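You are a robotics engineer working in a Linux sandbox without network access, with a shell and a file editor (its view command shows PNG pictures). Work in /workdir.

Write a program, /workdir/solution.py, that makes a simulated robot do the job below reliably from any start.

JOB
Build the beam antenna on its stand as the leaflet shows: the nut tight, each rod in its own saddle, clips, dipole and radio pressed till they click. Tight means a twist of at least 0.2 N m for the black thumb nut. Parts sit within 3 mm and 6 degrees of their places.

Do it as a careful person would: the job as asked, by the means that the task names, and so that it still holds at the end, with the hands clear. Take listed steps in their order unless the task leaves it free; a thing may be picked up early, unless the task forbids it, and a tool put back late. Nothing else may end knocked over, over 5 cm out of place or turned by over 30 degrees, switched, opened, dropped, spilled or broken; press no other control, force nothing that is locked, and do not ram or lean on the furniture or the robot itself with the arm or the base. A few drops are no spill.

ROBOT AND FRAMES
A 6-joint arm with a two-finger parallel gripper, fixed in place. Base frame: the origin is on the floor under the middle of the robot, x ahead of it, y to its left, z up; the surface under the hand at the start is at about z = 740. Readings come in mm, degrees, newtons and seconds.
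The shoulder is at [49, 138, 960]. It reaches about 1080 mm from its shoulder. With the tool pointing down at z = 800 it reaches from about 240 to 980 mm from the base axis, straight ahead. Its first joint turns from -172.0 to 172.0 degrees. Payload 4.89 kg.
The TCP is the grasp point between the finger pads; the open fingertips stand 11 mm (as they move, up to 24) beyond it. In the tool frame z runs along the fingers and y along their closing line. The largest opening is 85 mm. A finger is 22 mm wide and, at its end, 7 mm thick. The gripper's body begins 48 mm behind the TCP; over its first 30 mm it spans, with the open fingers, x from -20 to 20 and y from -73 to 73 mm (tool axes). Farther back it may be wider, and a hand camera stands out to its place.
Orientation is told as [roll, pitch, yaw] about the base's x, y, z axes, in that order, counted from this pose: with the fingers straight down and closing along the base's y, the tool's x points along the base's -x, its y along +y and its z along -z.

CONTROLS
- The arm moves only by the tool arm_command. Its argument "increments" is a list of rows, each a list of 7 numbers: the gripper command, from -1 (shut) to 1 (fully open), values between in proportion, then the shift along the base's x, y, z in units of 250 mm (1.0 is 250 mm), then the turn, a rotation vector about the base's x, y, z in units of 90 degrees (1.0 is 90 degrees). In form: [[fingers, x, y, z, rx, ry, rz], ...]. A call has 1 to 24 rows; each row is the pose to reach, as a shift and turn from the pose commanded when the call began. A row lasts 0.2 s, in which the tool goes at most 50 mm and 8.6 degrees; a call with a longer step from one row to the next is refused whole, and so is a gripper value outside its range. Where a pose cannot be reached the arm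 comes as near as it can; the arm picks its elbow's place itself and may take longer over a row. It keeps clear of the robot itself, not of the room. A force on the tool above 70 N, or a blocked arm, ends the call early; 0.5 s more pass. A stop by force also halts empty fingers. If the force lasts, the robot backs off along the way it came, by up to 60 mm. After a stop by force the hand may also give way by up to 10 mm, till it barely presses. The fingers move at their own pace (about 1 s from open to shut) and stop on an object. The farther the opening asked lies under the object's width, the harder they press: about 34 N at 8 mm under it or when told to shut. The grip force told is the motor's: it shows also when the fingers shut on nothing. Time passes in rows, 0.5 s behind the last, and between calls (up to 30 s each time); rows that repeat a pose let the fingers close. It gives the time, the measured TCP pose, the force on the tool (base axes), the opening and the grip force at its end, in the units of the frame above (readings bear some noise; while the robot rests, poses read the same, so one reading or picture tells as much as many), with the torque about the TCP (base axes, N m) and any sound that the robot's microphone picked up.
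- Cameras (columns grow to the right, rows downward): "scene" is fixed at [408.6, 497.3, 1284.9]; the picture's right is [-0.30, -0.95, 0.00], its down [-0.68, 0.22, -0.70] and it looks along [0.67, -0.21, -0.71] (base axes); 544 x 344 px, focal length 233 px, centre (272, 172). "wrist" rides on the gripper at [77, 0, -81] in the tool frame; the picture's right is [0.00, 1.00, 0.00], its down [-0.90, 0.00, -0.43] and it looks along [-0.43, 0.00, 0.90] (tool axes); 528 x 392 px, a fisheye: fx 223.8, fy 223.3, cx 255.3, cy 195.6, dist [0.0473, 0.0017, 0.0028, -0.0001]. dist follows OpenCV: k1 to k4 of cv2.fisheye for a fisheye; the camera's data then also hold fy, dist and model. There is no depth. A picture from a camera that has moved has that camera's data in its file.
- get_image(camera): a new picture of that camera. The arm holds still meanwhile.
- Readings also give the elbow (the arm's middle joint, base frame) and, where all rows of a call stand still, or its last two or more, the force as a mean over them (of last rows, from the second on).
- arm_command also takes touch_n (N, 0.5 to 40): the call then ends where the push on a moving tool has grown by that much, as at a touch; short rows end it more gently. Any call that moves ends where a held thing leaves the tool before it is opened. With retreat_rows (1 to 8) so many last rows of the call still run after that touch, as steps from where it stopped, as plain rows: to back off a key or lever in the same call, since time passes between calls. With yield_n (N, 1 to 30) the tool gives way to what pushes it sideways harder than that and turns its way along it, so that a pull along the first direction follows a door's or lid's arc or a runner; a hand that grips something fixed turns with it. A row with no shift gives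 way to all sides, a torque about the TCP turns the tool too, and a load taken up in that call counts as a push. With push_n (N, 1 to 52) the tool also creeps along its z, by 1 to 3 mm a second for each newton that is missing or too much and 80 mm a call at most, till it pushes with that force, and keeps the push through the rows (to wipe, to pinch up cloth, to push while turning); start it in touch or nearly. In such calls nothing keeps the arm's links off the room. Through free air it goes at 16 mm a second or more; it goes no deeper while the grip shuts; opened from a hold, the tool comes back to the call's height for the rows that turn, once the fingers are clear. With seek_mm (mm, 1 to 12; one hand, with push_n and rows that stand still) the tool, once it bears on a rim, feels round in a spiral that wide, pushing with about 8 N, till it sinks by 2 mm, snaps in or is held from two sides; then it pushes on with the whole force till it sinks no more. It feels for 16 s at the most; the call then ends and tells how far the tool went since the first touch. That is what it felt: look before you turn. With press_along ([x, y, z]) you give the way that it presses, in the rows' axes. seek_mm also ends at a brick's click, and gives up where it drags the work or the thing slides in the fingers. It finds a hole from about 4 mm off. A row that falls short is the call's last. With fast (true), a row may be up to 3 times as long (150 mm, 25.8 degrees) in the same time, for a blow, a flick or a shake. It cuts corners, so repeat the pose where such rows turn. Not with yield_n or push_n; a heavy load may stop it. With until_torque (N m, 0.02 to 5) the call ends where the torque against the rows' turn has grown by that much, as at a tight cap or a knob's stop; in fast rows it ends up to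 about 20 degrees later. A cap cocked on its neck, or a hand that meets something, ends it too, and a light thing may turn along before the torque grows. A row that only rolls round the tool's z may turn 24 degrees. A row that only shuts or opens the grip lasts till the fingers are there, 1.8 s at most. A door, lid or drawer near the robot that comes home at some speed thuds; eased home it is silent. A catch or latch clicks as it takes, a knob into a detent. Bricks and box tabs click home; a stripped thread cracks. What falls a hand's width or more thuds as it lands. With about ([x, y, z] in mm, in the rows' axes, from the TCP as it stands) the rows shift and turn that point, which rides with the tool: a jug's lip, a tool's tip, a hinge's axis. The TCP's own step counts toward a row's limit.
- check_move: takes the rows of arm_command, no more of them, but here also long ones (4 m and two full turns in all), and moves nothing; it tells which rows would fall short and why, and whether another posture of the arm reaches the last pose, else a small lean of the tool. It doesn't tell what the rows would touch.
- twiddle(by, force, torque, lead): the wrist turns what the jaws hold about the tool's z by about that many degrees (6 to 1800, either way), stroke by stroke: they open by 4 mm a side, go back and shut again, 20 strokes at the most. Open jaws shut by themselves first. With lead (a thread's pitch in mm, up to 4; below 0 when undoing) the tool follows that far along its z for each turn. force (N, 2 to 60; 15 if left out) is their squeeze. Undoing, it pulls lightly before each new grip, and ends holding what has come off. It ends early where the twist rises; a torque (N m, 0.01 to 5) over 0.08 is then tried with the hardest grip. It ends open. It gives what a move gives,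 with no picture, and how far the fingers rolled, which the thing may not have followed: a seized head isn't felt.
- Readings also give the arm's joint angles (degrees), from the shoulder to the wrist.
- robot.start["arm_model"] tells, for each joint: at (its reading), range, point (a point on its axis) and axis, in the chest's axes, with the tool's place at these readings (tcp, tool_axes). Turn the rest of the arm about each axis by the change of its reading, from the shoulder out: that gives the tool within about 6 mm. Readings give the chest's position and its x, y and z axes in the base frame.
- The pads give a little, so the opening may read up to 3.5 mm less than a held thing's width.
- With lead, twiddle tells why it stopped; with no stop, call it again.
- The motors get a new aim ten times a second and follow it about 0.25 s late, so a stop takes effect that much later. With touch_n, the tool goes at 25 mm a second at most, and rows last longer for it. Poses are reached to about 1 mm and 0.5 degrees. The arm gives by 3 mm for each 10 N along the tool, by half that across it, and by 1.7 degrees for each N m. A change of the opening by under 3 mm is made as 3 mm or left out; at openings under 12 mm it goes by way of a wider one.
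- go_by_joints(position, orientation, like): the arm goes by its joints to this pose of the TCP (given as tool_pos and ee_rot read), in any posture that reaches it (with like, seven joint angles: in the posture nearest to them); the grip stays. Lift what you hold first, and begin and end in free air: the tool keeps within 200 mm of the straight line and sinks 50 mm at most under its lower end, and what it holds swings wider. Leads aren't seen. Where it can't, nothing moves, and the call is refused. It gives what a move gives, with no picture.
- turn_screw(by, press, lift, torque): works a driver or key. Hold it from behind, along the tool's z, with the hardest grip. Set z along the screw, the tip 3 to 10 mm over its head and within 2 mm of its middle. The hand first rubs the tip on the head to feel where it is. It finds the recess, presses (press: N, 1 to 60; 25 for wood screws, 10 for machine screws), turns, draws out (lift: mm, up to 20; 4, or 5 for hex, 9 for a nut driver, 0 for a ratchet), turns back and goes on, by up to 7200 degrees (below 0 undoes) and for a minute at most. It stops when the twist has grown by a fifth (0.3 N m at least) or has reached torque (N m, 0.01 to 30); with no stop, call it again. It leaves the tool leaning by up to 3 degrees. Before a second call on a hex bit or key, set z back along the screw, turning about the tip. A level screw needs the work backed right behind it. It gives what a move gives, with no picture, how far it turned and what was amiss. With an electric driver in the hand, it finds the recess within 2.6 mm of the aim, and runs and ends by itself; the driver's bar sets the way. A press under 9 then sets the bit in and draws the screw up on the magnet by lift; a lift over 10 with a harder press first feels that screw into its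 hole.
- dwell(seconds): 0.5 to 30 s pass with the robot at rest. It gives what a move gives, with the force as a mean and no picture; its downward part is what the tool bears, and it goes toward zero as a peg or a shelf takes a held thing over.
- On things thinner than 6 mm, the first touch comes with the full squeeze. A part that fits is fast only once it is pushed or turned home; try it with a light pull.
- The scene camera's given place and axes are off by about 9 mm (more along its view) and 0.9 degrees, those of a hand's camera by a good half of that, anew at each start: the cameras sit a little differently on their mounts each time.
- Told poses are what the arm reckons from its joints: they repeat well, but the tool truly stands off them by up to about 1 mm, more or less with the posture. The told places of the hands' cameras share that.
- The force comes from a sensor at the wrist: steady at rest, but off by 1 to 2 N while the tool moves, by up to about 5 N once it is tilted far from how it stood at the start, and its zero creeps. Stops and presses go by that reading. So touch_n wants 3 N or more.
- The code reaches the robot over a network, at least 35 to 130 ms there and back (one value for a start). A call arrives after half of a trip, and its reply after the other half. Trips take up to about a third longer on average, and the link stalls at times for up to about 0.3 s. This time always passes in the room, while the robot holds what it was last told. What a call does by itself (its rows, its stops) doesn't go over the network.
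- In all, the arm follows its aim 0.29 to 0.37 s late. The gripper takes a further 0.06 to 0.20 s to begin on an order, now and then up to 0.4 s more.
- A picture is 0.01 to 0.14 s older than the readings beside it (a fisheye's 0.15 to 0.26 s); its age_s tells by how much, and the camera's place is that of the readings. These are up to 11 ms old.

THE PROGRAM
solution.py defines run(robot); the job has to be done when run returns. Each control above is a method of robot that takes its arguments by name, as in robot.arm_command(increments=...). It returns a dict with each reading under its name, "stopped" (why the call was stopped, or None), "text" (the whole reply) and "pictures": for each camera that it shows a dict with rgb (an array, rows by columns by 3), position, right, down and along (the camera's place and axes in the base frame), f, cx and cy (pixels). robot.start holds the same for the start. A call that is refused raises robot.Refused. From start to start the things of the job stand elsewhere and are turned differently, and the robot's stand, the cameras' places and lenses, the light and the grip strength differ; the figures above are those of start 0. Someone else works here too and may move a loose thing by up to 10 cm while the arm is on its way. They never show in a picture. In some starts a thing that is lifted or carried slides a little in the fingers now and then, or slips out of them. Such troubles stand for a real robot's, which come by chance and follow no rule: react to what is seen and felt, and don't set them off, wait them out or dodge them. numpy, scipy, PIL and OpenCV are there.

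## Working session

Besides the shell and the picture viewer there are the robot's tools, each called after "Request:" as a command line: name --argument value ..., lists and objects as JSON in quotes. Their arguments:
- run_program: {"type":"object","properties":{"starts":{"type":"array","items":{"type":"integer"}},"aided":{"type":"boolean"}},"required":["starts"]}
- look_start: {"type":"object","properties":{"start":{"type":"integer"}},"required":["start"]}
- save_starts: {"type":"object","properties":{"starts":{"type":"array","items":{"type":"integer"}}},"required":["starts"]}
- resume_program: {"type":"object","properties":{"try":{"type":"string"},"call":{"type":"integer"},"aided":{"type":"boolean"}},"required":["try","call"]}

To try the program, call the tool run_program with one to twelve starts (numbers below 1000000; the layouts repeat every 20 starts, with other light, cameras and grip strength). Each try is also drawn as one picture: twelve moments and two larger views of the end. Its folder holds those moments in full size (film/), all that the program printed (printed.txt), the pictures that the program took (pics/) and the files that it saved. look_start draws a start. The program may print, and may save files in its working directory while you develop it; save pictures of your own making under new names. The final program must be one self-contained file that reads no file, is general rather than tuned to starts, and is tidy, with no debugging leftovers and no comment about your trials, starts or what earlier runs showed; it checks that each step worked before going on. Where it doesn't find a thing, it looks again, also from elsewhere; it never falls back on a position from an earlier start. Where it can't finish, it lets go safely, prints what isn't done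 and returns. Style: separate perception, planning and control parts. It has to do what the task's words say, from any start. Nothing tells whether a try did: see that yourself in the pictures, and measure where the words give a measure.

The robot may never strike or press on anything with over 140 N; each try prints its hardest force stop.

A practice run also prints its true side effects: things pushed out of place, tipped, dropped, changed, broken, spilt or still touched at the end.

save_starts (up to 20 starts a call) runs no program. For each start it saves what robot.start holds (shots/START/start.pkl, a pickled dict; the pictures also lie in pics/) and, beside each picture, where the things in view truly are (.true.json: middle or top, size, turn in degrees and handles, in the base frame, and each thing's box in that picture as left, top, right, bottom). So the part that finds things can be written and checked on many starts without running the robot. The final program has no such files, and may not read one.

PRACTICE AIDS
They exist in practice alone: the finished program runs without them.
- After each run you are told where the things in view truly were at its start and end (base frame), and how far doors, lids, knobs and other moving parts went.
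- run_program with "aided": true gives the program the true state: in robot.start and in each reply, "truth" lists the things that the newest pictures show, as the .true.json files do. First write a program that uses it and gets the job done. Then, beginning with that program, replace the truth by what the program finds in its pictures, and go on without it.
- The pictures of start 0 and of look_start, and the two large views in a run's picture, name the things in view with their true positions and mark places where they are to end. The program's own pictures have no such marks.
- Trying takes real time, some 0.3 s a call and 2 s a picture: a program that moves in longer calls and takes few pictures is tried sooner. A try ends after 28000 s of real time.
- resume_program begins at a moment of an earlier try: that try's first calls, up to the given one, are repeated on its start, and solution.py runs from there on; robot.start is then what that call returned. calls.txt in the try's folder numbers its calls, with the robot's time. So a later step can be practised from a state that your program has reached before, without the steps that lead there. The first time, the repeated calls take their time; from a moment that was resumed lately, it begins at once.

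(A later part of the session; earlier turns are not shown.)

Request:
run_program --starts '[449,444,448,442,454,441,459,455,440,443,445,447]'

```text
start 449: the program ran to its end; ended at 1063 s after 500 calls; force stops 0; side effects: none; picture: runs/068_start449/film.png
truly, at the start (base frame, mm): antenna boom middle [876.0, 434.0, 755.0], turned -82.0 degrees; red antenna rod middle [717.0, 181.0, 759.0], turned -79.0 degrees; yellow antenna rod middle [695.0, 287.0, 759.0], turned -79.0 degrees; green antenna rod middle [724.0, 146.0, 759.0], turned -79.0 degrees; blue antenna rod middle [702.0, 252.0, 759.0], turned -79.0 degrees; purple antenna rod middle [710.0, 216.0, 759.0], turned -79.0 degrees; black thumb nut middle [779.0, 349.0, 747.0], turned -157.0 degrees; orange rod clip middle [649.0, 543.0, 747.0], turned -94.0 degrees; orange rod clip middle [696.0, 368.0, 747.0], turned -107.0 degrees; orange rod clip middle [617.0, 480.0, 747.0], turned -92.0 degrees; orange rod clip middle [657.0, 393.0, 747.0], turned -94.0 degrees; white dipole block middle [801.0, 14.0, 750.0], turned 151.0 degrees; teal link radio middle [919.0, 91.0, 773.0], turned -79.0 degrees; rod rest middle [710.0, 216.0, 750.0], turned -79.0 degrees
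truly, at the end (base frame, mm): antenna boom middle [770.0, 440.0, 809.0], turned -90.0 degrees; red antenna rod middle [770.0, 590.0, 814.0], turned -90.0 degrees; yellow antenna rod middle [770.0, 480.0, 814.0], turned -90.0 degrees; green antenna rod middle [770.0, 398.0, 814.0], turned -90.0 degrees; blue antenna rod middle [770.0, 344.0, 814.0], turned -90.0 degrees; purple antenna rod middle [770.0, 290.0, 814.0], turned -90.0 degrees; black thumb nut middle [770.0, 440.0, 816.0], turned 60.0 degrees; orange rod clip middle [770.0, 480.0, 825.0], turned -90.0 degrees; orange rod clip middle [770.0, 398.0, 825.0], turned -90.0 degrees; orange rod clip middle [769.0, 590.0, 825.0], turned -90.0 degrees; orange rod clip middle [770.0, 290.0, 825.0], turned -90.0 degrees; orange rod clip middle [770.0, 344.0, 825.0], turned -89.0 degrees; white dipole block middle [769.0, 535.0, 822.0], turned 90.0 degrees; teal link radio middle [769.0, 535.0, 849.0], turned -49.0 degrees; rod rest middle [710.0, 214.0, 750.0], turned -79.0 degrees; plug stand middle [919.0, 91.0, 748.0], turned -79.0 degrees
Setback: the red rod has slid too far in the fingers.
Setback: the red rod has slid too far in the fingers.
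Setback: the red rod has slid too far in the fingers.
Setback: the red rod has slid too far in the fingers.
Setback: the red rod has slid too far in the fingers.
Setback: the red rod has slid too far in the fingers.
Setback: the blue rod can't be reached: something is in the way.
The antenna is built.

start 444: the program ran to its end; ended at 743 s after 360 calls; force stops 0; side effects: none; picture: runs/068_start444/film.png
truly, at the start (base frame, mm): antenna boom middle [841.0, 379.0, 755.0], turned -102.0 degrees; red antenna rod middle [626.0, 173.0, 759.0], turned -116.0 degrees; yellow antenna rod middle [673.0, 271.0, 759.0], turned -116.0 degrees; green antenna rod middle [611.0, 141.0, 759.0], turned -116.0 degrees; blue antenna rod middle [657.0, 238.0, 759.0], turned -116.0 degrees; purple antenna rod middle [642.0, 206.0, 759.0], turned -116.0 degrees; black thumb nut middle [706.0, 469.0, 747.0], turned -39.0 degrees; orange rod clip middle [543.0, 535.0, 747.0], turned -66.0 degrees; orange rod clip middle [578.0, 377.0, 747.0], turned -99.0 degrees; orange rod clip middle [637.0, 470.0, 747.0], turned -85.0 degrees; orange rod clip middle [544.0, 440.0, 747.0], turned -106.0 degrees; orange rod clip middle [513.0, 328.0, 747.0], turned -92.0 degrees; white dipole block middle [773.0, 36.0, 750.0], turned 9.0 degrees; teal link radio middle [910.0, 91.0, 773.0], turned -84.0 degrees
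truly, at the end (base frame, mm): antenna boom middle [670.0, 391.0, 809.0], turned -90.0 degrees; red antenna rod middle [670.0, 541.0, 814.0], turned -90.0 degrees; yellow antenna rod middle [670.0, 431.0, 814.0], turned -90.0 degrees; green antenna rod middle [671.0, 349.0, 814.0], turned -90.0 degrees; blue antenna rod middle [671.0, 295.0, 814.0], turned -90.0 degrees; purple antenna rod middle [671.0, 241.0, 814.0], turned -90.0 degrees; black thumb nut middle [670.0, 390.0, 816.0], turned -123.0 degrees; orange rod clip middle [670.0, 349.0, 825.0], turned -90.0 degrees; orange rod clip middle [671.0, 241.0, 825.0], turned -90.0 degrees; orange rod clip middle [670.0, 295.0, 825.0], turned -90.0 degrees; orange rod clip middle [670.0, 431.0, 825.0], turned -90.0 degrees; orange rod clip middle [669.0, 541.0, 825.0], turned -90.0 degrees; white dipole block middle [670.0, 486.0, 822.0], turned 90.0 degrees; teal link radio middle [670.0, 486.0, 849.0], turned -53.0 degrees; rod rest middle [642.0, 207.0, 750.0], turned -116.0 degrees
Setback: the clip isn't between the fingers.
The antenna is built.

start 448: the program ran to its end; ended at 846 s after 401 calls; force stops 0; side effects: none; picture: runs/068_start448/film.png
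truly, at the start (base frame, mm): antenna boom middle [763.0, 412.0, 755.0], turned -91.0 degrees; red antenna rod middle [639.0, 209.0, 759.0], turned -98.0 degrees; yellow antenna rod middle [654.0, 316.0, 759.0], turned -98.0 degrees; green antenna rod middle [634.0, 173.0, 759.0], turned -98.0 degrees; blue antenna rod middle [649.0, 280.0, 759.0], turned -98.0 degrees; purple antenna rod middle [644.0, 245.0, 759.0], turned -98.0 degrees; black thumb nut middle [605.0, 6.0, 747.0], turned 74.0 degrees; orange rod clip middle [536.0, 546.0, 747.0], turned -112.0 degrees; orange rod clip middle [583.0, 570.0, 747.0], turned -71.0 degrees; orange rod clip middle [525.0, 440.0, 747.0], turned -77.0 degrees; orange rod clip middle [480.0, 495.0, 747.0], turned -68.0 degrees; orange rod clip middle [537.0, 287.0, 747.0], turned -128.0 degrees; white dipole block middle [666.0, 56.0, 750.0], turned -7.0 degrees; teal link radio middle [784.0, 171.0, 773.0], turned -103.0 degrees; rod rest middle [644.0, 244.0, 750.0], turned -98.0 degrees; teal cell middle [755.0, -248.0, 755.0], turned -90.0 degrees
truly, at the end (base frame, mm): antenna boom middle [620.0, 440.0, 809.0], turned -90.0 degrees; red antenna rod middle [620.0, 590.0, 814.0], turned -90.0 degrees; yellow antenna rod middle [620.0, 480.0, 814.0], turned -90.0 degrees; green antenna rod middle [620.0, 398.0, 814.0], turned -90.0 degrees; blue antenna rod middle [620.0, 344.0, 814.0], turned -90.0 degrees; purple antenna rod middle [621.0, 290.0, 814.0], turned 90.0 degrees; black thumb nut middle [620.0, 440.0, 816.0], turned -9.0 degrees; orange rod clip middle [620.0, 344.0, 825.0], turned -90.0 degrees; orange rod clip middle [620.0, 480.0, 825.0], turned -90.0 degrees; orange rod clip middle [620.0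, 398.0, 825.0], turned -90.0 degrees; orange rod clip middle [620.0, 290.0, 825.0], turned -90.0 degrees; orange rod clip middle [620.0, 590.0, 825.0], turned -90.0 degrees; white dipole block middle [620.0, 535.0, 822.0], turned 90.0 degrees; teal link radio middle [620.0, 535.0, 849.0], turned -72.0 degrees; rod rest middle [644.0, 244.0, 750.0], turned -98.0 degrees; plug stand middle [784.0, 171.0, 748.0], turned -103.0 degrees
Setback: the clip isn't where it was seen.
Setback: the green rod can't be reached: something is in the way.
Setback: the purple rod can't be reached: something is in the way.
The antenna is built.

start 442: the program ran to its end; ended at 796 s after 380 calls; force stops 0; side effects: none; picture: runs/068_start442/film.png
truly, at the start (base frame, mm): antenna boom middle [843.0, 472.0, 755.0], turned -92.0 degrees; red antenna rod middle [596.0, 176.0, 759.0], turned -117.0 degrees; yellow antenna rod middle [644.0, 273.0, 759.0], turned -117.0 degrees; green antenna rod middle [579.0, 144.0, 759.0], turned -117.0 degrees; blue antenna rod middle [628.0, 241.0, 759.0], turned -117.0 degrees; purple antenna rod middle [612.0, 209.0, 759.0], turned -117.0 degrees; black thumb nut middle [722.0, 350.0, 747.0], turned 158.0 degrees; orange rod clip middle [580.0, 502.0, 747.0], turned -126.0 degrees; orange rod clip middle [561.0, 582.0, 747.0], turned -67.0 degrees; orange rod clip middle [536.0, 501.0, 747.0], turned -95.0 degrees; orange rod clip middle [518.0, 404.0, 747.0], turned -87.0 degrees; orange rod clip middle [576.0, 380.0, 747.0], turned -117.0 degrees; white dipole block middle [784.0, 344.0, 750.0], turned 175.0 degrees; teal link radio middle [766.0, 154.0, 773.0], turned -111.0 degrees; teal cell middle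 [805.0, -248.0, 755.0], turned -90.0 degrees; teal cell middle [805.0, -293.0, 755.0], turned -90.0 degrees
truly, at the end (base frame, mm): antenna boom middle [670.0, 440.0, 809.0], turned -90.0 degrees; red antenna rod middle [670.0, 591.0, 814.0], turned -90.0 degrees; yellow antenna rod middle [670.0, 481.0, 814.0], turned -90.0 degrees; green antenna rod middle [671.0, 399.0, 814.0], turned -90.0 degrees; blue antenna rod middle [670.0, 345.0, 814.0], turned -90.0 degrees; purple antenna rod middle [671.0, 290.0, 814.0], turned -90.0 degrees; black thumb nut middle [670.0, 440.0, 816.0], turned 73.0 degrees; orange rod clip middle [670.0, 344.0, 825.0], turned -90.0 degrees; orange rod clip middle [670.0, 480.0, 825.0], turned -90.0 degrees; orange rod clip middle [670.0, 290.0, 825.0], turned -89.0 degrees; orange rod clip middle [670.0, 590.0, 825.0], turned -90.0 degrees; orange rod clip middle [670.0, 398.0, 825.0], turned -90.0 degrees; white dipole block middle [670.0, 535.0, 822.0], turned 90.0 degrees; teal link radio middle [670.0, 535.0, 849.0], turned -82.0 degrees; rod rest middle [612.0, 210.0, 750.0], turned -117.0 degrees; plug stand middle [766.0, 154.0, 748.0], turned -111.0 degrees
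Setback: the dipole isn't between the fingers.
Setback: the red rod can't be reached: something is in the way.
Setback: the purple rod can't be reached: something is in the way.
The antenna is built.

start 454: the program ran to its end; ended at 744 s after 351 calls; force stops 0; side effects: none; picture: runs/068_start454/film.png
truly, at the start (base frame, mm): antenna boom middle [866.0, 389.0, 755.0], turned -81.0 degrees; red antenna rod middle [691.0, 190.0, 759.0], turned -100.0 degrees; yellow antenna rod middle [710.0, 296.0, 759.0], turned -100.0 degrees; green antenna rod middle [685.0, 155.0, 759.0], turned -100.0 degrees; blue antenna rod middle [704.0, 261.0, 759.0], turned -100.0 degrees; purple antenna rod middle [698.0, 225.0, 759.0], turned -100.0 degrees; black thumb nut middle [670.0, 567.0, 747.0], turned 91.0 degrees; orange rod clip middle [573.0, 627.0, 747.0], turned -94.0 degrees; orange rod clip middle [623.0, 468.0, 747.0], turned -72.0 degrees; orange rod clip middle [642.0, 414.0, 747.0], turned -81.0 degrees; orange rod clip middle [579.0, 483.0, 747.0], turned -74.0 degrees; orange rod clip middle [622.0, 364.0, 747.0], turned -74.0 degrees; white dipole block middle [949.0, 29.0, 750.0], turned 159.0 degrees; teal link radio middle [842.0, 112.0, 773.0], turned -57.0 degrees
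truly, at the end (base frame, mm): antenna boom middle [720.0, 440.0, 809.0], turned -90.0 degrees; red antenna rod middle [720.0, 590.0, 814.0], turned -90.0 degrees; yellow antenna rod middle [720.0, 480.0, 814.0], turned -90.0 degrees; green antenna rod middle [720.0, 398.0, 814.0], turned -90.0 degrees; blue antenna rod middle [720.0, 344.0, 814.0], turned -90.0 degrees; purple antenna rod middle [720.0, 290.0, 814.0], turned -90.0 degrees; black thumb nut middle [720.0, 440.0, 816.0], turned 9.0 degrees; orange rod clip middle [720.0, 290.0, 825.0], turned -90.0 degrees; orange rod clip middle [720.0, 398.0, 825.0], turned -90.0 degrees; orange rod clip middle [720.0, 480.0, 825.0], turned -90.0 degrees; orange rod clip middle [720.0, 344.0, 825.0], turned -90.0 degrees; orange rod clip middle [720.0, 590.0, 825.0], turned -90.0 degrees; white dipole block middle [720.0, 535.0, 822.0], turned 90.0 degrees; teal link radio middle [720.0, 535.0, 849.0], turned -28.0 degrees; rod rest middle [697.0, 225.0, 750.0], turned -100.0 degrees; plug stand middle [842.0, 112.0, 748.0], turned -57.0 degrees
The antenna is built.

start 441: the program ran to its end; ended at 818 s after 399 calls; force stops 0; side effects: none; picture: runs/068_start441/film.png
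truly, at the start (base frame, mm): antenna boom middle [765.0, 381.0, 755.0], turned -92.0 degrees; red antenna rod middle [654.0, 144.0, 759.0], turned -90.0 degrees; yellow antenna rod middle [653.0, 252.0, 759.0], turned -90.0 degrees; green antenna rod middle [654.0, 108.0, 759.0], turned -90.0 degrees; blue antenna rod middle [653.0, 216.0, 759.0], turned -90.0 degrees; purple antenna rod middle [654.0, 180.0, 759.0], turned -90.0 degrees; black thumb nut middle [550.0, 193.0, 747.0], turned 24.0 degrees; orange rod clip middle [558.0, 540.0, 747.0], turned -78.0 degrees; orange rod clip middle [540.0, 448.0, 747.0], turned -99.0 degrees; orange rod clip middle [498.0, 497.0, 747.0], turned -64.0 degrees; orange rod clip middle [560.0, 304.0, 747.0], turned -92.0 degrees; white dipole block middle [796.0, -4.0, 750.0], turned 86.0 degrees; teal link radio middle [807.0, 126.0, 773.0], turned -111.0 degrees
truly, at the end (base frame, mm): antenna boom middle [620.0, 440.0, 809.0], turned -90.0 degrees; red antenna rod middle [620.0, 591.0, 814.0], turned -90.0 degrees; yellow antenna rod middle [620.0, 481.0, 814.0], turned -90.0 degrees; green antenna rod middle [620.0, 399.0, 814.0], turned -90.0 degrees; blue antenna rod middle [620.0, 345.0, 814.0], turned -90.0 degrees; purple antenna rod middle [620.0, 290.0, 814.0], turned -90.0 degrees; black thumb nut middle [620.0, 440.0, 816.0], turned 81.0 degrees; orange rod clip middle [620.0, 480.0, 825.0], turned -90.0 degrees; orange rod clip middle [620.0, 398.0, 825.0], turned -90.0 degrees; orange rod clip middle [619.0, 344.0, 825.0], turned -90.0 degrees; orange rod clip middle [619.0, 290.0, 825.0], turned -90.0 degrees; orange rod clip middle [620.0, 590.0, 825.0], turned -90.0 degrees; white dipole block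 middle [620.0, 535.0, 822.0], turned 90.0 degrees; teal link radio middle [620.0, 535.0, 849.0], turned -81.0 degrees; rod rest middle [654.0, 182.0, 750.0], turned -90.0 degrees; plug stand middle [807.0, 126.0, 748.0], turned -111.0 degrees
Setback: the nut isn't on its seat.
The antenna is built.

start 459: the program ran to its end; ended at 790 s after 360 calls; force stops 0; side effects: none; picture: runs/068_start459/film.png
truly, at the start (base frame, mm): antenna boom middle [834.0, 465.0, 755.0], turned -99.0 degrees; red antenna rod middle [600.0, 109.0, 759.0], turned -110.0 degrees; yellow antenna rod middle [638.0, 211.0, 759.0], turned -110.0 degrees; green antenna rod middle [588.0, 76.0, 759.0], turned -110.0 degrees; blue antenna rod middle [625.0, 177.0, 759.0], turned -110.0 degrees; purple antenna rod middle [613.0, 143.0, 759.0], turned -110.0 degrees; black thumb nut middle [721.0, 521.0, 747.0], turned -34.0 degrees; orange rod clip middle [581.0, 583.0, 747.0], turned -68.0 degrees; orange rod clip middle [519.0, 570.0, 747.0], turned -57.0 degrees; orange rod clip middle [582.0, 439.0, 747.0], turned -68.0 degrees; orange rod clip middle [571.0, 531.0, 747.0], turned -72.0 degrees; orange rod clip middle [524.0, 376.0, 747.0], turned -81.0 degrees; white dipole block middle [754.0, 355.0, 750.0], turned -4.0 degrees; teal link radio middle [798.0, 107.0, 773.0], turned -64.0 degrees; rod rest middle [612.0, 143.0, 750.0], turned -110.0 degrees
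truly, at the end (base frame, mm): antenna boom middle [670.0, 440.0, 809.0], turned -90.0 degrees; red antenna rod middle [670.0, 590.0, 814.0], turned -90.0 degrees; yellow antenna rod middle [670.0, 480.0, 814.0], turned -90.0 degrees; green antenna rod middle [670.0, 398.0, 814.0], turned -90.0 degrees; blue antenna rod middle [671.0, 344.0, 814.0], turned -90.0 degrees; purple antenna rod middle [671.0, 290.0, 814.0], turned -90.0 degrees; black thumb nut middle [670.0, 440.0, 816.0], turned -115.0 degrees; orange rod clip middle [670.0, 344.0, 825.0], turned -90.0 degrees; orange rod clip middle [671.0, 290.0, 825.0], turned -90.0 degrees; orange rod clip middle [670.0, 398.0, 825.0], turned -90.0 degrees; orange rod clip middle [670.0, 480.0, 825.0], turned -89.0 degrees; orange rod clip middle [669.0, 590.0, 825.0], turned -90.0 degrees; white dipole block middle [670.0, 535.0, 822.0], turned -90.0 degrees; teal link radio middle [670.0, 535.0, 849.0], turned -33.0 degrees; rod rest middle [612.0, 143.0, 750.0], turned -110.0 degrees; plug stand middle [798.0, 107.0, 748.0], turned -64.0 degrees
Setback: the red rod can't be reached: something is in the way.
The antenna is built.

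start 455: the program ran to its end; ended at 796 s after 374 calls; force stops 0; side effects: none; picture: runs/068_start455/film.png
truly, at the start (base frame, mm): antenna boom middle [774.0, 266.0, 755.0], turned -93.0 degrees; red antenna rod middle [597.0, 44.0, 759.0], turned -76.0 degrees; yellow antenna rod middle [572.0, 149.0, 759.0], turned -76.0 degrees; green antenna rod middle [606.0, 9.0, 759.0], turned -76.0 degrees; blue antenna rod middle [580.0, 114.0, 759.0], turned -76.0 degrees; purple antenna rod middle [589.0, 79.0, 759.0], turned -76.0 degrees; black thumb nut middle [650.0, -58.0, 747.0], turned -176.0 degrees; orange rod clip middle [642.0, 430.0, 747.0], turned -68.0 degrees; orange rod clip middle [566.0, 497.0, 747.0], turned -58.0 degrees; orange rod clip middle [567.0, 448.0, 747.0], turned -87.0 degrees; orange rod clip middle [603.0, 278.0, 747.0], turned -64.0 degrees; orange rod clip middle [550.0, 278.0, 747.0], turned -71.0 degrees; white dipole block middle [837.0, -68.0, 750.0], turned 5.0 degrees; teal link radio middle [725.0, 33.0, 773.0], turned -121.0 degrees; rod rest middle [589.0, 79.0, 750.0], turned -76.0 degrees; plug stand middle [725.0, 33.0, 748.0], turned -121.0 degrees
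truly, at the end (base frame, mm): antenna boom middle [670.0, 340.0, 809.0], turned -90.0 degrees; red antenna rod middle [671.0, 490.0, 814.0], turned -90.0 degrees; yellow antenna rod middle [671.0, 380.0, 814.0], turned -90.0 degrees; green antenna rod middle [671.0, 298.0, 814.0], turned -90.0 degrees; blue antenna rod middle [671.0, 244.0, 814.0], turned -90.0 degrees; purple antenna rod middle [670.0, 190.0, 814.0], turned -90.0 degrees; black thumb nut middle [670.0, 340.0, 816.0], turned 130.0 degrees; orange rod clip middle [670.0, 244.0, 825.0], turned -90.0 degrees; orange rod clip middle [670.0, 190.0, 825.0], turned -90.0 degrees; orange rod clip middle [670.0, 298.0, 825.0], turned -90.0 degrees; orange rod clip middle [670.0, 380.0, 825.0], turned -90.0 degrees; orange rod clip middle [671.0, 490.0, 825.0], turned -90.0 degrees; white dipole block middle [671.0, 435.0, 822.0], turned 90.0 degrees; teal link radio middle [671.0, 435.0, 849.0], turned -91.0 degrees; rod rest middle [589.0, 79.0, 750.0], turned -76.0 degrees; plug stand middle [725.0, 33.0, 748.0], turned -121.0 degrees
Setback: the yellow rod can't be reached: something is in the way.
Setback: the blue rod can't be reached: something is in the way.
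The antenna is built.

start 440: the program ran to its end; ended at 713 s after 342 calls; force stops 0; side effects: none; picture: runs/068_start440/film.png
truly, at the start (base frame, mm): antenna boom middle [811.0, 306.0, 755.0], turned -81.0 degrees; red antenna rod middle [634.0, 73.0, 759.0], turned -52.0 degrees; yellow antenna rod middle [568.0, 158.0, 759.0], turned -52.0 degrees; green antenna rod middle [656.0, 44.0, 759.0], turned -52.0 degrees; blue antenna rod middle [590.0, 130.0, 759.0], turned -52.0 degrees; purple antenna rod middle [612.0, 101.0, 759.0], turned -52.0 degrees; black thumb nut middle [591.0, 401.0, 747.0], turned -23.0 degrees; orange rod clip middle [636.0, 565.0, 747.0], turned -112.0 degrees; orange rod clip middle [568.0, 477.0, 747.0], turned -70.0 degrees; orange rod clip middle [549.0, 534.0, 747.0], turned -68.0 degrees; orange rod clip middle [510.0, 464.0, 747.0], turned -72.0 degrees; orange rod clip middle [512.0, 277.0, 747.0], turned -92.0 degrees; white dipole block middle [676.0, 293.0, 750.0], turned 73.0 degrees; teal link radio middle [923.0, 115.0, 773.0], turned -123.0 degrees; rod rest middle [612.0, 101.0, 750.0], turned -52.0 degrees
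truly, at the end (base frame, mm): antenna boom middle [670.0, 390.0, 809.0], turned -90.0 degrees; red antenna rod middle [670.0, 540.0, 814.0], turned -90.0 degrees; yellow antenna rod middle [670.0, 430.0, 814.0], turned -90.0 degrees; green antenna rod middle [670.0, 348.0, 814.0], turned -90.0 degrees; blue antenna rod middle [670.0, 294.0, 814.0], turned -90.0 degrees; purple antenna rod middle [670.0, 240.0, 814.0], turned -90.0 degrees; black thumb nut middle [670.0, 390.0, 816.0], turned -140.0 degrees; orange rod clip middle [670.0, 294.0, 825.0], turned -90.0 degrees; orange rod clip middle [670.0, 240.0, 825.0], turned -90.0 degrees; orange rod clip middle [670.0, 430.0, 825.0], turned -90.0 degrees; orange rod clip middle [670.0, 348.0, 825.0], turned -90.0 degrees; orange rod clip middle [670.0, 540.0, 825.0], turned -90.0 degrees; white dipole block middle [670.0, 485.0, 822.0], turned 90.0 degrees; teal link radio middle [670.0, 485.0, 849.0], turned -93.0 degrees; rod rest middle [612.0, 102.0, 750.0], turned -52.0 degrees
The antenna is built.

start 443: the program ran to its end; ended at 799 s after 373 calls; force stops 0; side effects: none; picture: runs/068_start443/film.png
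truly, at the start (base frame, mm): antenna boom middle [727.0, 304.0, 755.0], turned -91.0 degrees; red antenna rod middle [609.0, -26.0, 759.0], turned -91.0 degrees; yellow antenna rod middle [610.0, 82.0, 759.0], turned -91.0 degrees; green antenna rod middle [609.0, -62.0, 759.0], turned -91.0 degrees; blue antenna rod middle [610.0, 46.0, 759.0], turned -91.0 degrees; purple antenna rod middle [610.0, 10.0, 759.0], turned -91.0 degrees; black thumb nut middle [662.0, -179.0, 747.0], turned -111.0 degrees; orange rod clip middle [536.0, 384.0, 747.0], turned -118.0 degrees; orange rod clip middle [475.0, 374.0, 747.0], turned -96.0 degrees; orange rod clip middle [565.0, 450.0, 747.0], turned -94.0 degrees; orange rod clip middle [521.0, 279.0, 747.0], turned -105.0 degrees; orange rod clip middle [538.0, 209.0, 747.0], turned -93.0 degrees; white dipole block middle [737.0, 16.0, 750.0], turned 174.0 degrees; teal link radio middle [835.0, -15.0, 773.0], turned -97.0 degrees; rod rest middle [610.0, 9.0, 750.0], turned -91.0 degrees
truly, at the end (base frame, mm): antenna boom middle [620.0, 291.0, 809.0], turned -90.0 degrees; red antenna rod middle [620.0, 441.0, 814.0], turned -90.0 degrees; yellow antenna rod middle [620.0, 331.0, 814.0], turned -90.0 degrees; green antenna rod middle [620.0, 249.0, 814.0], turned -90.0 degrees; blue antenna rod middle [621.0, 195.0, 814.0], turned -90.0 degrees; purple antenna rod middle [621.0, 141.0, 814.0], turned -89.0 degrees; black thumb nut middle [620.0, 290.0, 816.0], turned -164.0 degrees; orange rod clip middle [621.0, 141.0, 825.0], turned -90.0 degrees; orange rod clip middle [620.0, 249.0, 825.0], turned -90.0 degrees; orange rod clip middle [620.0, 195.0, 825.0], turned -90.0 degrees; orange rod clip middle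 [619.0, 441.0, 825.0], turned -90.0 degrees; orange rod clip middle [620.0, 331.0, 825.0], turned -89.0 degrees; white dipole block middle [620.0, 386.0, 822.0], turned -89.0 degrees; teal link radio middle [620.0, 386.0, 849.0], turned -67.0 degrees; rod rest middle [610.0, 11.0, 750.0], turned -91.0 degrees
Setback: the yellow rod can't be reached: something is in the way.
The antenna is built.

start 445: the program ran to its end; ended at 791 s after 364 calls; force stops 0; side effects: none; picture: runs/068_start445/film.png
truly, at the start (base frame, mm): antenna boom middle [837.0, 397.0, 755.0], turned -90.0 degrees; red antenna rod middle [608.0, 58.0, 759.0], turned -116.0 degrees; yellow antenna rod middle [654.0, 156.0, 759.0], turned -116.0 degrees; green antenna rod middle [592.0, 26.0, 759.0], turned -116.0 degrees; blue antenna rod middle [639.0, 123.0, 759.0], turned -116.0 degrees; purple antenna rod middle [623.0, 91.0, 759.0], turned -116.0 degrees; black thumb nut middle [591.0, 388.0, 747.0], turned 119.0 degrees; orange rod clip middle [599.0, 529.0, 747.0], turned -79.0 degrees; orange rod clip middle [537.0, 516.0, 747.0], turned -67.0 degrees; orange rod clip middle [551.0, 459.0, 747.0], turned -114.0 degrees; orange rod clip middle [595.0, 329.0, 747.0], turned -102.0 degrees; orange rod clip middle [583.0, 265.0, 747.0], turned -123.0 degrees; white dipole block middle [719.0, 321.0, 750.0], turned -25.0 degrees; teal link radio middle [858.0, 59.0, 773.0], turned -108.0 degrees; rod rest middle [623.0, 90.0, 750.0], turned -116.0 degrees; plug stand middle [858.0, 59.0, 748.0], turned -108.0 degrees
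truly, at the end (base frame, mm): antenna boom middle [670.0, 390.0, 809.0], turned -90.0 degrees; red antenna rod middle [670.0, 541.0, 814.0], turned -90.0 degrees; yellow antenna rod middle [671.0, 430.0, 814.0], turned -90.0 degrees; green antenna rod middle [670.0, 348.0, 814.0], turned -90.0 degrees; blue antenna rod middle [670.0, 295.0, 814.0], turned -90.0 degrees; purple antenna rod middle [671.0, 241.0, 814.0], turned -90.0 degrees; black thumb nut middle [670.0, 390.0, 816.0], turned -3.0 degrees; orange rod clip middle [670.0, 348.0, 825.0], turned -90.0 degrees; orange rod clip middle [670.0, 294.0, 825.0], turned -90.0 degrees; orange rod clip middle [670.0, 240.0, 825.0], turned -90.0 degrees; orange rod clip middle [670.0, 540.0, 825.0], turned -90.0 degrees; orange rod clip middle [670.0, 430.0, 825.0], turned -90.0 degrees; white dipole block middle [670.0, 485.0, 822.0], turned -90.0 degrees; teal link radio middle [670.0, 485.0, 849.0], turned -78.0 degrees; rod rest middle [624.0, 92.0, 750.0], turned -116.0 degrees
The antenna is built.

start 447: the program ran to its end; ended at 828 s after 378 calls; force stops 0; side effects: none; picture: runs/068_start447/film.png
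truly, at the start (base frame, mm): antenna boom middle [867.0, 368.0, 755.0], turned -91.0 degrees; red antenna rod middle [697.0, -16.0, 759.0], turned -108.0 degrees; yellow antenna rod middle [730.0, 87.0, 759.0], turned -108.0 degrees; green antenna rod middle [687.0, -51.0, 759.0], turned -108.0 degrees; blue antenna rod middle [719.0, 52.0, 759.0], turned -108.0 degrees; black thumb nut middle [747.0, 154.0, 747.0], turned -15.0 degrees; orange rod clip middle [579.0, 367.0, 747.0], turned -105.0 degrees; orange rod clip middle [594.0, 477.0, 747.0], turned -53.0 degrees; orange rod clip middle [601.0, 426.0, 747.0], turned -93.0 degrees; orange rod clip middle [543.0, 437.0, 747.0], turned -65.0 degrees; orange rod clip middle [592.0, 317.0, 747.0], turned -71.0 degrees; white dipole block middle [667.0, 232.0, 750.0], turned 111.0 degrees; teal link radio middle [831.0, 0.0, 773.0], turned -56.0 degrees
truly, at the end (base frame, mm): antenna boom middle [670.0, 340.0, 809.0], turned -90.0 degrees; red antenna rod middle [670.0, 490.0, 814.0], turned -90.0 degrees; yellow antenna rod middle [671.0, 380.0, 814.0], turned -90.0 degrees; green antenna rod middle [670.0, 298.0, 814.0], turned -90.0 degrees; blue antenna rod middle [671.0, 244.0, 814.0], turned -90.0 degrees; purple antenna rod middle [670.0, 190.0, 814.0], turned -90.0 degrees; black thumb nut middle [670.0, 340.0, 816.0], turned -95.0 degrees; orange rod clip middle [670.0, 380.0, 825.0], turned -90.0 degrees; orange rod clip middle [670.0, 190.0, 825.0], turned 90.0 degrees; orange rod clip middle [670.0, 298.0, 825.0], turned -90.0 degrees; orange rod clip middle [670.0, 244.0, 825.0], turned -90.0 degrees; orange rod clip middle [670.0, 490.0, 825.0], turned 90.0 degrees; white dipole block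 middle [670.0, 435.0, 822.0], turned 90.0 degrees; teal link radio middle [670.0, 435.0, 849.0], turned -27.0 degrees; rod rest middle [709.0, 19.0, 750.0], turned -108.0 degrees; plug stand middle [831.0, 0.0, 748.0], turned -56.0 degrees
The antenna is built.
```

```bash
cd /workdir && cp solution.py tmp/final_068.py; rm -rf tmp/src_068; cp -r src tmp/src_068; cat dev.py | cut -c1-200; cat show.sh; grep -E "refit|way|found" runs/055_start404/log.txt | cut -c1-150 | head -30
```

```text
import pickle,sys,glob,os
for f in sorted(glob.glob('/workdir/src/[0-9]*.py')): exec(compile(open(f).read(),f,'exec'))
R0=np.diag([-1.,1,-1])
def tp(r):
    T=shift(*r['tool_pos']); T[:3,:3]=Rotation.from_euler('xyz',r['ee_rot'],degrees=True).as_matrix()@R0; return T
def overlay(view,items,scale=3,box=None,gam=.6,edges=True):
    im=(255*np.clip(view.rgb/255,0,1)**gam).astype(np.uint8)[:,:,::-1]
    outs=[Outline(view,s,p,2) for s,p in items]; outs=[o for o in outs if o.count]
    if box is None:
        px=np.vstack([o.pixels for o in outs]) if outs else np.array([[100,100],[400,300]]); lo=np.maximum(px.min(0)-10,0).astype(int); hi=(px.max(0)+10).astype(int); box=(*lo,*hi)
    im=cv2.resize(im[box[1]:box[3],box[0]:box[2]],None,fx=scale,fy=scale,interpolation=cv2.INTER_CUBIC)
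    for o in outs:
        f,s=o.edges(1.5)
        for p,ff,ss in zip(o.pixels,f,s):
            q=((p-box[:2]+.5)*scale-.5)
            cv2.circle(im,(int(round(q[0])),int(round(q[1]))),1,(0,255,0) if ss>.5 and abs(ff)<.9 else (0,0,255),-1)
    return im
def tile(ims,width=1700,name='/workdir/tmp/a.png'):
    rows=[];row=[];w=0
    for im in ims:
        if row and w+im.shape[1]>width: rows.append(row);row=[];w=0
        row.append(im);w+=im.shape[1]+3
    rows.append(row); out=np.zeros((sum(max(i.shape[0] for i in r)+3 for r in rows),max(sum(i.shape[1]+3 for i in r) for r in rows),3),np.uint8); y=0
    for r in rows:
        x=0
        for im in r: out[y:y+im.shape[0],x:x+im.shape[1]]=im; x+=im.shape[1]+3
        y+=max(i.shape[0] for i in r)+3
    cv2.imwrite(name,out)
def fitdims(views,build,dims,free,pose,freedom,mount=False,iters=8):
    dims=dict(dims)
    for it in range(iters):
        reach=3 if it<3 else 1.5
        A=[];F=[];S=[]
        sol=build(dims)
        for v in views:
            o=Outline(v,sol,pose,reach)
            if not o.count: continue
            f,s=o.edges(reach)
            own=np.argmin([np.abs(x.gap(o.points))+(0 if x.look else 9)+(o.looks!=x.look)*5 for x in sol],0)
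            cols=[];base=o.points.copy()
            for k in free:
                d2=dict(dims);d2[k]+=.05;s2=build(d2);P=base.copy()
                for i,(a,b) in enumerate(zip(sol,s2)):
                    m=own==i
                    if m.any(): P[m]=apply(b.pose,apply(inverse(a.pose),base[m])*(b.half+1e-9)/(a.half+1e-9))
                o.points=P; cols.append(o.across(pose)/.05); o.points=base
            A.append(np.c_[o.slopes(pose),o.mount_slopes(pose),np.ones(o.count),np.array(cols).T.reshape(o.count,-1)]);F.append(f);S.append(s)
        A=np.vstack(A);F=np.hstack(F);S=np.hstack(S)
        pr=1/np.r_[np.maximum(freedom,1e-3),[10 if mount else 1e-3]*6,.3,[2]*len(free)]**2; st=np.zeros(A.shape[1])
        for _ in range(5):
            w=edge_weights(F-A@st,S,reach/2)/.5**2; H=(A.T*w)@A+np.diag(pr); st=np.linalg.solve(H,(A.T*w)@F)
        pose=pose@twist(st[:6]); views[0].mount.error=views[0].mount.error+st[6:12]
        for k,x in zip(free,st[13:]): dims[k]+=x
    sd=np.sqrt(np.diag(np.linalg.inv(H))); r=(F-A@st)[S>.5]
    print('pose',untwist(pose).round(2),'mount',views[0].mount.error.round(2),sd[6:12].round(2) if mount else '','bias %.2f'%st[12],'mad %.2f'%np.median(abs(r)),len(r),len(F))
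    print('  ',' '.join(f'{k}={dims[k]:.2f}({s:.2f})' for k,s in zip(free,sd[13:])))
    return dims,pose
NAMES={'boom':'antenna boom','nut':'black thumb nut','clip':'orange rod clip','dipole':'white dipole block','radio':'teal link radio','leaflet':'leaflet','stand':'x',**{c+' rod':c+' antenna rod' for c
np.set_printoptions(suppress=True,linewidth=200,precision=2)
def LV(run,n,mount=None):
    d=pickle.load(open(glob.glob(f'/workdir/runs/{run}*/v{n:03d}.pkl')[0],'rb'))
    m=Mount(); m.error=d['error']; v=View(d['pic'],m,d['tool'],d['opening']); v.truth=d['truth']
    if mount is not None: v.mount=mount
    return v
def P(pose): return np.r_[pose[:3,3],yaw_of(pose),angle_between(pose[:3,2],UP)].round(2)
def H(pose): return np.r_[pose[:3,3],heading(pose),angle_between(pose[:3,2],-UP)].round(2)
def show(run,ns,box=(150,130,370,330),scale=2.5,gam=.7):
    ims=[]
    for n in ns:
        v=LV(run,n); im=(255*np.clip(v.rgb/255,0,1)**gam).astype(np.uint8)[box[1]:box[3],box[0]:box[2],::-1]
        im=cv2.resize(im,None,fx=scale,fy=scale,interpolation=cv2.INTER_CUBIC); cv2.putText(im,str(n),(3,18),0,.7,(0,255,255),2); ims.append(im)
    tile(ims)
def state(run,n=None):
    import base64,zlib
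    fs=sorted(glob.glob(f'/workdir/runs/{run}*/state_*.txt'),key=lambda f:int(f.split('_')[-1][:-4])); fs=[f for f in fs if n is None or int(f.split('_')[-1][:-4])<=n]
    d=pickle.loads(zlib.decompress(base64.b64decode(open(fs[-1]).read()))); sc=Scene(); sc.stand=d['stand']
    if 'seats' in d: sc.parts=[sc.parts[i] for i in d['seats']]
    for p,l in zip(sc.parts,d.get('lost',[]) if len(d.get('lost',[]))!=1 else d['lost']*20): p.lost_at=l
    for p,(q,m,*f) in zip(sc.parts,d['parts']): p.pose,p.mounted,p.fast=q,m,(f or [m])[0]
    sc.fixtures={k:({'rest':ROD_REST,'holder':HOLDER}[k],v) for k,v in d['fix'].items()}
    for n,(i,q) in enumerate(d.get('extra',[])): sc.fixtures[n]=(SEATS[i][0].solids,q)
    o,room=d['bench']; sc.bench=Bench(o+700); sc.bench.bare=room%2>0; sc.bench.used=room>1; sc.bench.add([],sc.things()); return sc
import json
_CAM=np.eye(4); _CAM[:3,:3]=np.array([[0,1,0],[-.9026,0,-.4305],[-.4305,0,.9026]]).T; _CAM[:3,3]=[77,0,-81]
def pics(run): return sorted(int(f.split('/')[-1][:3]) for f in glob.glob(f'/workdir/runs/{run}/pics/*_wrist.json'))
def PV(run,n,mount,opening=85):
    f=f'/workdir/runs/{run}/pics/{n:03d}_wrist'; d=json.load(open(f+'.json')); d['rgb']=cv2.imread(f+'.png')[:,:,::-1]
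    v=View(d,mount,told_camera_pose(d)@inverse(_CAM),opening); v.n=n; return v
def calib(run):
    m=Mount(); vs=[PV(run,n,m) for n in pics(run)[1:11]]
    S=[(v,find_stand(v,v.tool[:2,3],380)) for v in vs[:4]]; S=[s for s in S if s[1] is not None]
    views=[v for v,_ in S]; stand=fit_mount(views,[p for _,p in S]).pose
    for v in vs[4:]:
        p=find_stand(v,stand[:2,3],80)
        if p is not None:
            poses=[stand]*len(views)+[p]; views.append(v); stand=fit_mount(views,poses).pose
    return m,toward_pin(views,stand)
Part.sit=lambda p:setattr(p,"mounted",True)
#!/bin/bash
cd /workdir; OMP_NUM_THREADS=1 python3 -c "exec(open('dev.py').read()); $1"
[20 v10 22s] found boom [ 841.61  378.43  740.3  -101.62    0.  ]
[20 v10 22s] found nut [707.21 468.24 740.06   0.     0.  ]
[20 v10 22s] found red rod [626.75 172.86 760.07  64.16   0.  ]
[20 v10 22s] found yellow rod [673.47 270.14 760.2   64.21   0.  ]
[20 v10 22s] found green rod [611.01 140.45 759.79  64.17   0.  ]
[20 v10 22s] found blue rod [657.88 237.72 760.22  64.19   0.  ]
[20 v10 22s] found purple rod [642.35 205.24 760.11  64.15   0.  ]
[20 v10 22s] found clip [513.97 326.99 740.02  87.6    0.  ]
[20 v10 22s] found clip [544.95 439.26 740.05  74.55   0.  ]
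[20 v10 22s] found clip [543.72 535.31 740.07 114.04   0.  ]
[20 v10 22s] found clip [637.88 469.76 740.11  95.66   0.  ]
[20 v10 22s] found clip [578.94 376.23 740.16  81.18   0.  ]
[20 v10 22s] found dipole [773.84  35.59 740.19   8.74   0.  ]
[20 v10 22s] found radio [910.24  90.17 757.26   0.     0.  ]
[20 v10 22s] way (0, 23.5, 0) 90 open 21.0 back 50.0 [589.86 150.69 780.03 -25.83   0.  ] > [646.87 347.71 835.95  -0.06   0.  ]
[23 v11 22s] refit True [610.93 140.07 759.85  64.19   0.  ] was [611.01 140.45 759.79  64.17   0.  ] 0.97/166
[32 v12 22s] way (0, -23.5, 0) 90 open 21.0 back 50.0 [605.6  183.1  780.31 -25.84   0.  ] > [647.07 539.71 835.95  -0.06   0.  ]
[35 v13 22s] refit True [ 626.3   172.54  760.15 -115.82    0.  ] was [ 626.75  172.86  760.07 -115.84    0.  ] 0.97/203
[44 v14 23s] way (0, -23.5, 0) 90 open 21.0 back 50.0 [621.2  215.49 780.36 -25.85   0.  ] > [646.76 239.71 835.95  -0.06   0.  ]
[47 v15 23s] refit True [ 641.96  205.07  760.17 -115.87    0.  ] was [ 642.35  205.24  760.11 -115.85    0.  ] 0.98/148
[56 v16 23s] way (0, 23.5, 0) 90 open 21.0 back 50.0 [679.04 227.49 780.47 -25.81   0.  ] > [693.81 293.66 835.95  -0.06   0.  ]
[59 v17 23s] refit True [ 658.03  237.54  760.25 -115.87    0.  ] was [ 657.88  237.72  760.22 -115.81    0.  ] 0.99/172
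[68 v18 23s] way (0, 23.5, 0) 90 open 28.0 back 50.0 [694.63 259.92 780.45 -25.79   0.  ] > [693.95 429.66 835.95  -0.06   0.  ]
[71 v19 24s] refit True [ 673.58  270.19  760.23 -115.82    0.  ] was [ 673.47  270.14  760.2  -115.79    0.  ] 0.98/196
```

```bash
cd /workdir && ls && ls src && wc -l src/*.py solution.py && cat src/51_grips.py && cat build.sh show.sh
```

```text
build.sh
dev.py
ev.sh
hooks.py
lg.sh
lib0.py
mont.py
pics
res.sh
runs
shots
show.sh
solution.py
src
start0
tmp
00_head.py
10_geometry.py
20_shapes.py
30_camera.py
40_finder.py
42_calibrate.py
43_tumbled.py
44_scene.py
50_reach.py
51_grips.py
52_planner.py
60_arm.py
62_survey.py
64_hand.py
70_job.py
    20 src/00_head.py
   214 src/10_geometry.py
   108 src/20_shapes.py
   255 src/30_camera.py
   158 src/40_finder.py
    50 src/42_calibrate.py
   177 src/43_tumbled.py
   241 src/44_scene.py
    90 src/50_reach.py
    83 src/51_grips.py
   262 src/52_planner.py
   107 src/60_arm.py
   109 src/62_survey.py
   144 src/64_hand.py
   249 src/70_job.py
  2268 solution.py
  4535 total

# ----------------------------------------------------------------------------
# Planning: how the parts can be gripped.
# ----------------------------------------------------------------------------

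@dataclass(frozen=True)
class Pinch:
    """A pair of faces by which a part can be taken."""
    point: tuple
    closing: float           # 0 closes along the part's y, 90 along its x
    width: float
    depths: tuple            # how far past the point the fingertips may go: down, sideways and up
    cost: float = 0.0
    swing: float = 180.0     # the hand may come from so far round the closing line

    def tool(self, flip, tilt):
        """The tool's pose in the part's frame, swung by tilt about the closing line.

        The fingertips stop short of the sides that they point to, for on these the part may stand.
        """
        way = np.array([math.sin(math.radians(tilt)), math.cos(math.radians(tilt))])
        depths = np.array([self.depths[1], self.depths[0 if way[1] > 0 else 2]]) - 11 * np.abs(way[::-1])
        facing = np.abs(way) > 0.45
        tip = np.sign(way) * depths if facing.all() else way * depths[facing] / np.abs(way[facing])
        return (shift(*self.point) @ turn(z=self.closing + flip) @ DOWN @ shift(tip[0], 0, tip[1])
                @ turn(y=tilt) @ shift(z=-finger_length(self.width)))


MAKESHIFT = 5.0              # a pinch that costs so much serves only to shift a part or turn it over
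PINCHES = {
    BOOM: ([Pinch((x, 0, 9), 0, 20, (6, 14, 0), abs(x) / 6) for x in (0, 12, -12)]
           + [Pinch((SADDLE_X[colour], 0, 20), 90, 28, (3.5, 8, 0), MAKESHIFT) for colour in ("green", "yellow")]),
    NUT: [Pinch((0, 0, 9), 0, 28, (4, 12, 3))],
    CLIP: [Pinch((0, 0, 8), 0, 16, (3, 12, 3)), Pinch((0, 0, 8), 90, 28, (4, 6, 3), 2, 15),
           Pinch((0, 0, 6.5), 90, 28, (4.5, 6, 4.5), MAKESHIFT)],
    DIPOLE: ([Pinch((0, 0, 11), 90, 34, (6, 12, 6))]
             + [Pinch((x, 0, 10), 0, 28, (8, 6, 8), MAKESHIFT) for x in (11, -11)]),
    RADIO: [Pinch((0, 0, 24), 0, 20, (7, 8, 10)), Pinch((0, 0, 36), 0, 20, (8, 8, 3), MAKESHIFT),
            Pinch((0, 0, 8), 0, 20, (3, 8, 10), MAKESHIFT)],
    **{rod: [Pinch((0, side * y, 0), 90, width, (depth, 14, 4), cost) for side in (1, -1) for y, width, depth, cost in
             ((24.5, 12, 9, 0), (24, 12, 4, 2), (30, 12, 4, 3.6),
              (16, 12, 4, MAKESHIFT + 2), (8, 12, 4, MAKESHIFT + 2), (48, 6, 4, MAKESHIFT + 5))]
       for rod in RODS.values()},
}


def boxed(columns, low, high):
    """Those of the points, given as three rows, that lie in a box."""
    inside = (columns > low[:, None]) & (columns < high[:, None])
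    return columns[:, inside[0] & inside[1] & inside[2]]


class Clutter:
    """All that stands in the way, as points."""

    def __init__(self, things):
        self.points = points_of(things)
        self._columns = np.ascontiguousarray(self.points.T)

    def room(self, solids, poses, enough=12.0):
        """The least gap that solids leave to the clutter at these poses, up to `enough`."""
        middles = np.array([solid.pose[:3, 3] for solid in solids])
        spans = np.array([np.abs(solid.pose[:3, :3]) @ solid.half for solid in solids])
        lows, highs, least = middles - spans, middles + spans, enough
        for pose in poses:
            local = boxed(pose[:3, :3].T @ (self._columns - pose[:3, 3:]), lows.min(0) - least, highs.max(0) + least)
            for solid, low, high in zip(solids, lows, highs) if local.size else ():
                close = boxed(local, low - least, high + least)
                if close.size:
                    least = min(least, solid.gap(close.T).min())
                if least < 0:
                    return least
        return least


@lru_cache(maxsize=None)
def grips_of(kind, swing, makeshift=False):
    """(pinch, the tool in the part's frame) for the grips that are swung no further than this."""
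    part = Clutter([(kind.solids, shift())])
    grips = [(pinch, pinch.tool(flip, tilt)) for pinch in PINCHES[kind] if makeshift or pinch.cost < MAKESHIFT
             for flip in (0, 180) for tilt in range(-165, 181, 15) if abs(tilt) <= min(swing, pinch.swing)]
    return [(pinch, grip) for pinch, grip in grips if part.room(hand_solids(pinch.width + 4), [grip]) > 1.0]

#!/bin/bash
# build.sh [devfile...] : concatenates src into solution.py; dev files are appended
cd /workdir; python3 -c "
import glob
open('solution.py','w').write('\n\n\n'.join(open(f).read().strip('\n') for f in sorted(glob.glob('src/[0-9]*.py')))+'\n')"
if [ $# -gt 0 ]; then cat hooks.py "$@" >> solution.py; fi
python3 -c "import ast;ast.parse(open('solution.py').read())" && wc -l solution.py
#!/bin/bash
cd /workdir; OMP_NUM_THREADS=1 python3 -c "exec(open('dev.py').read()); $1"
```

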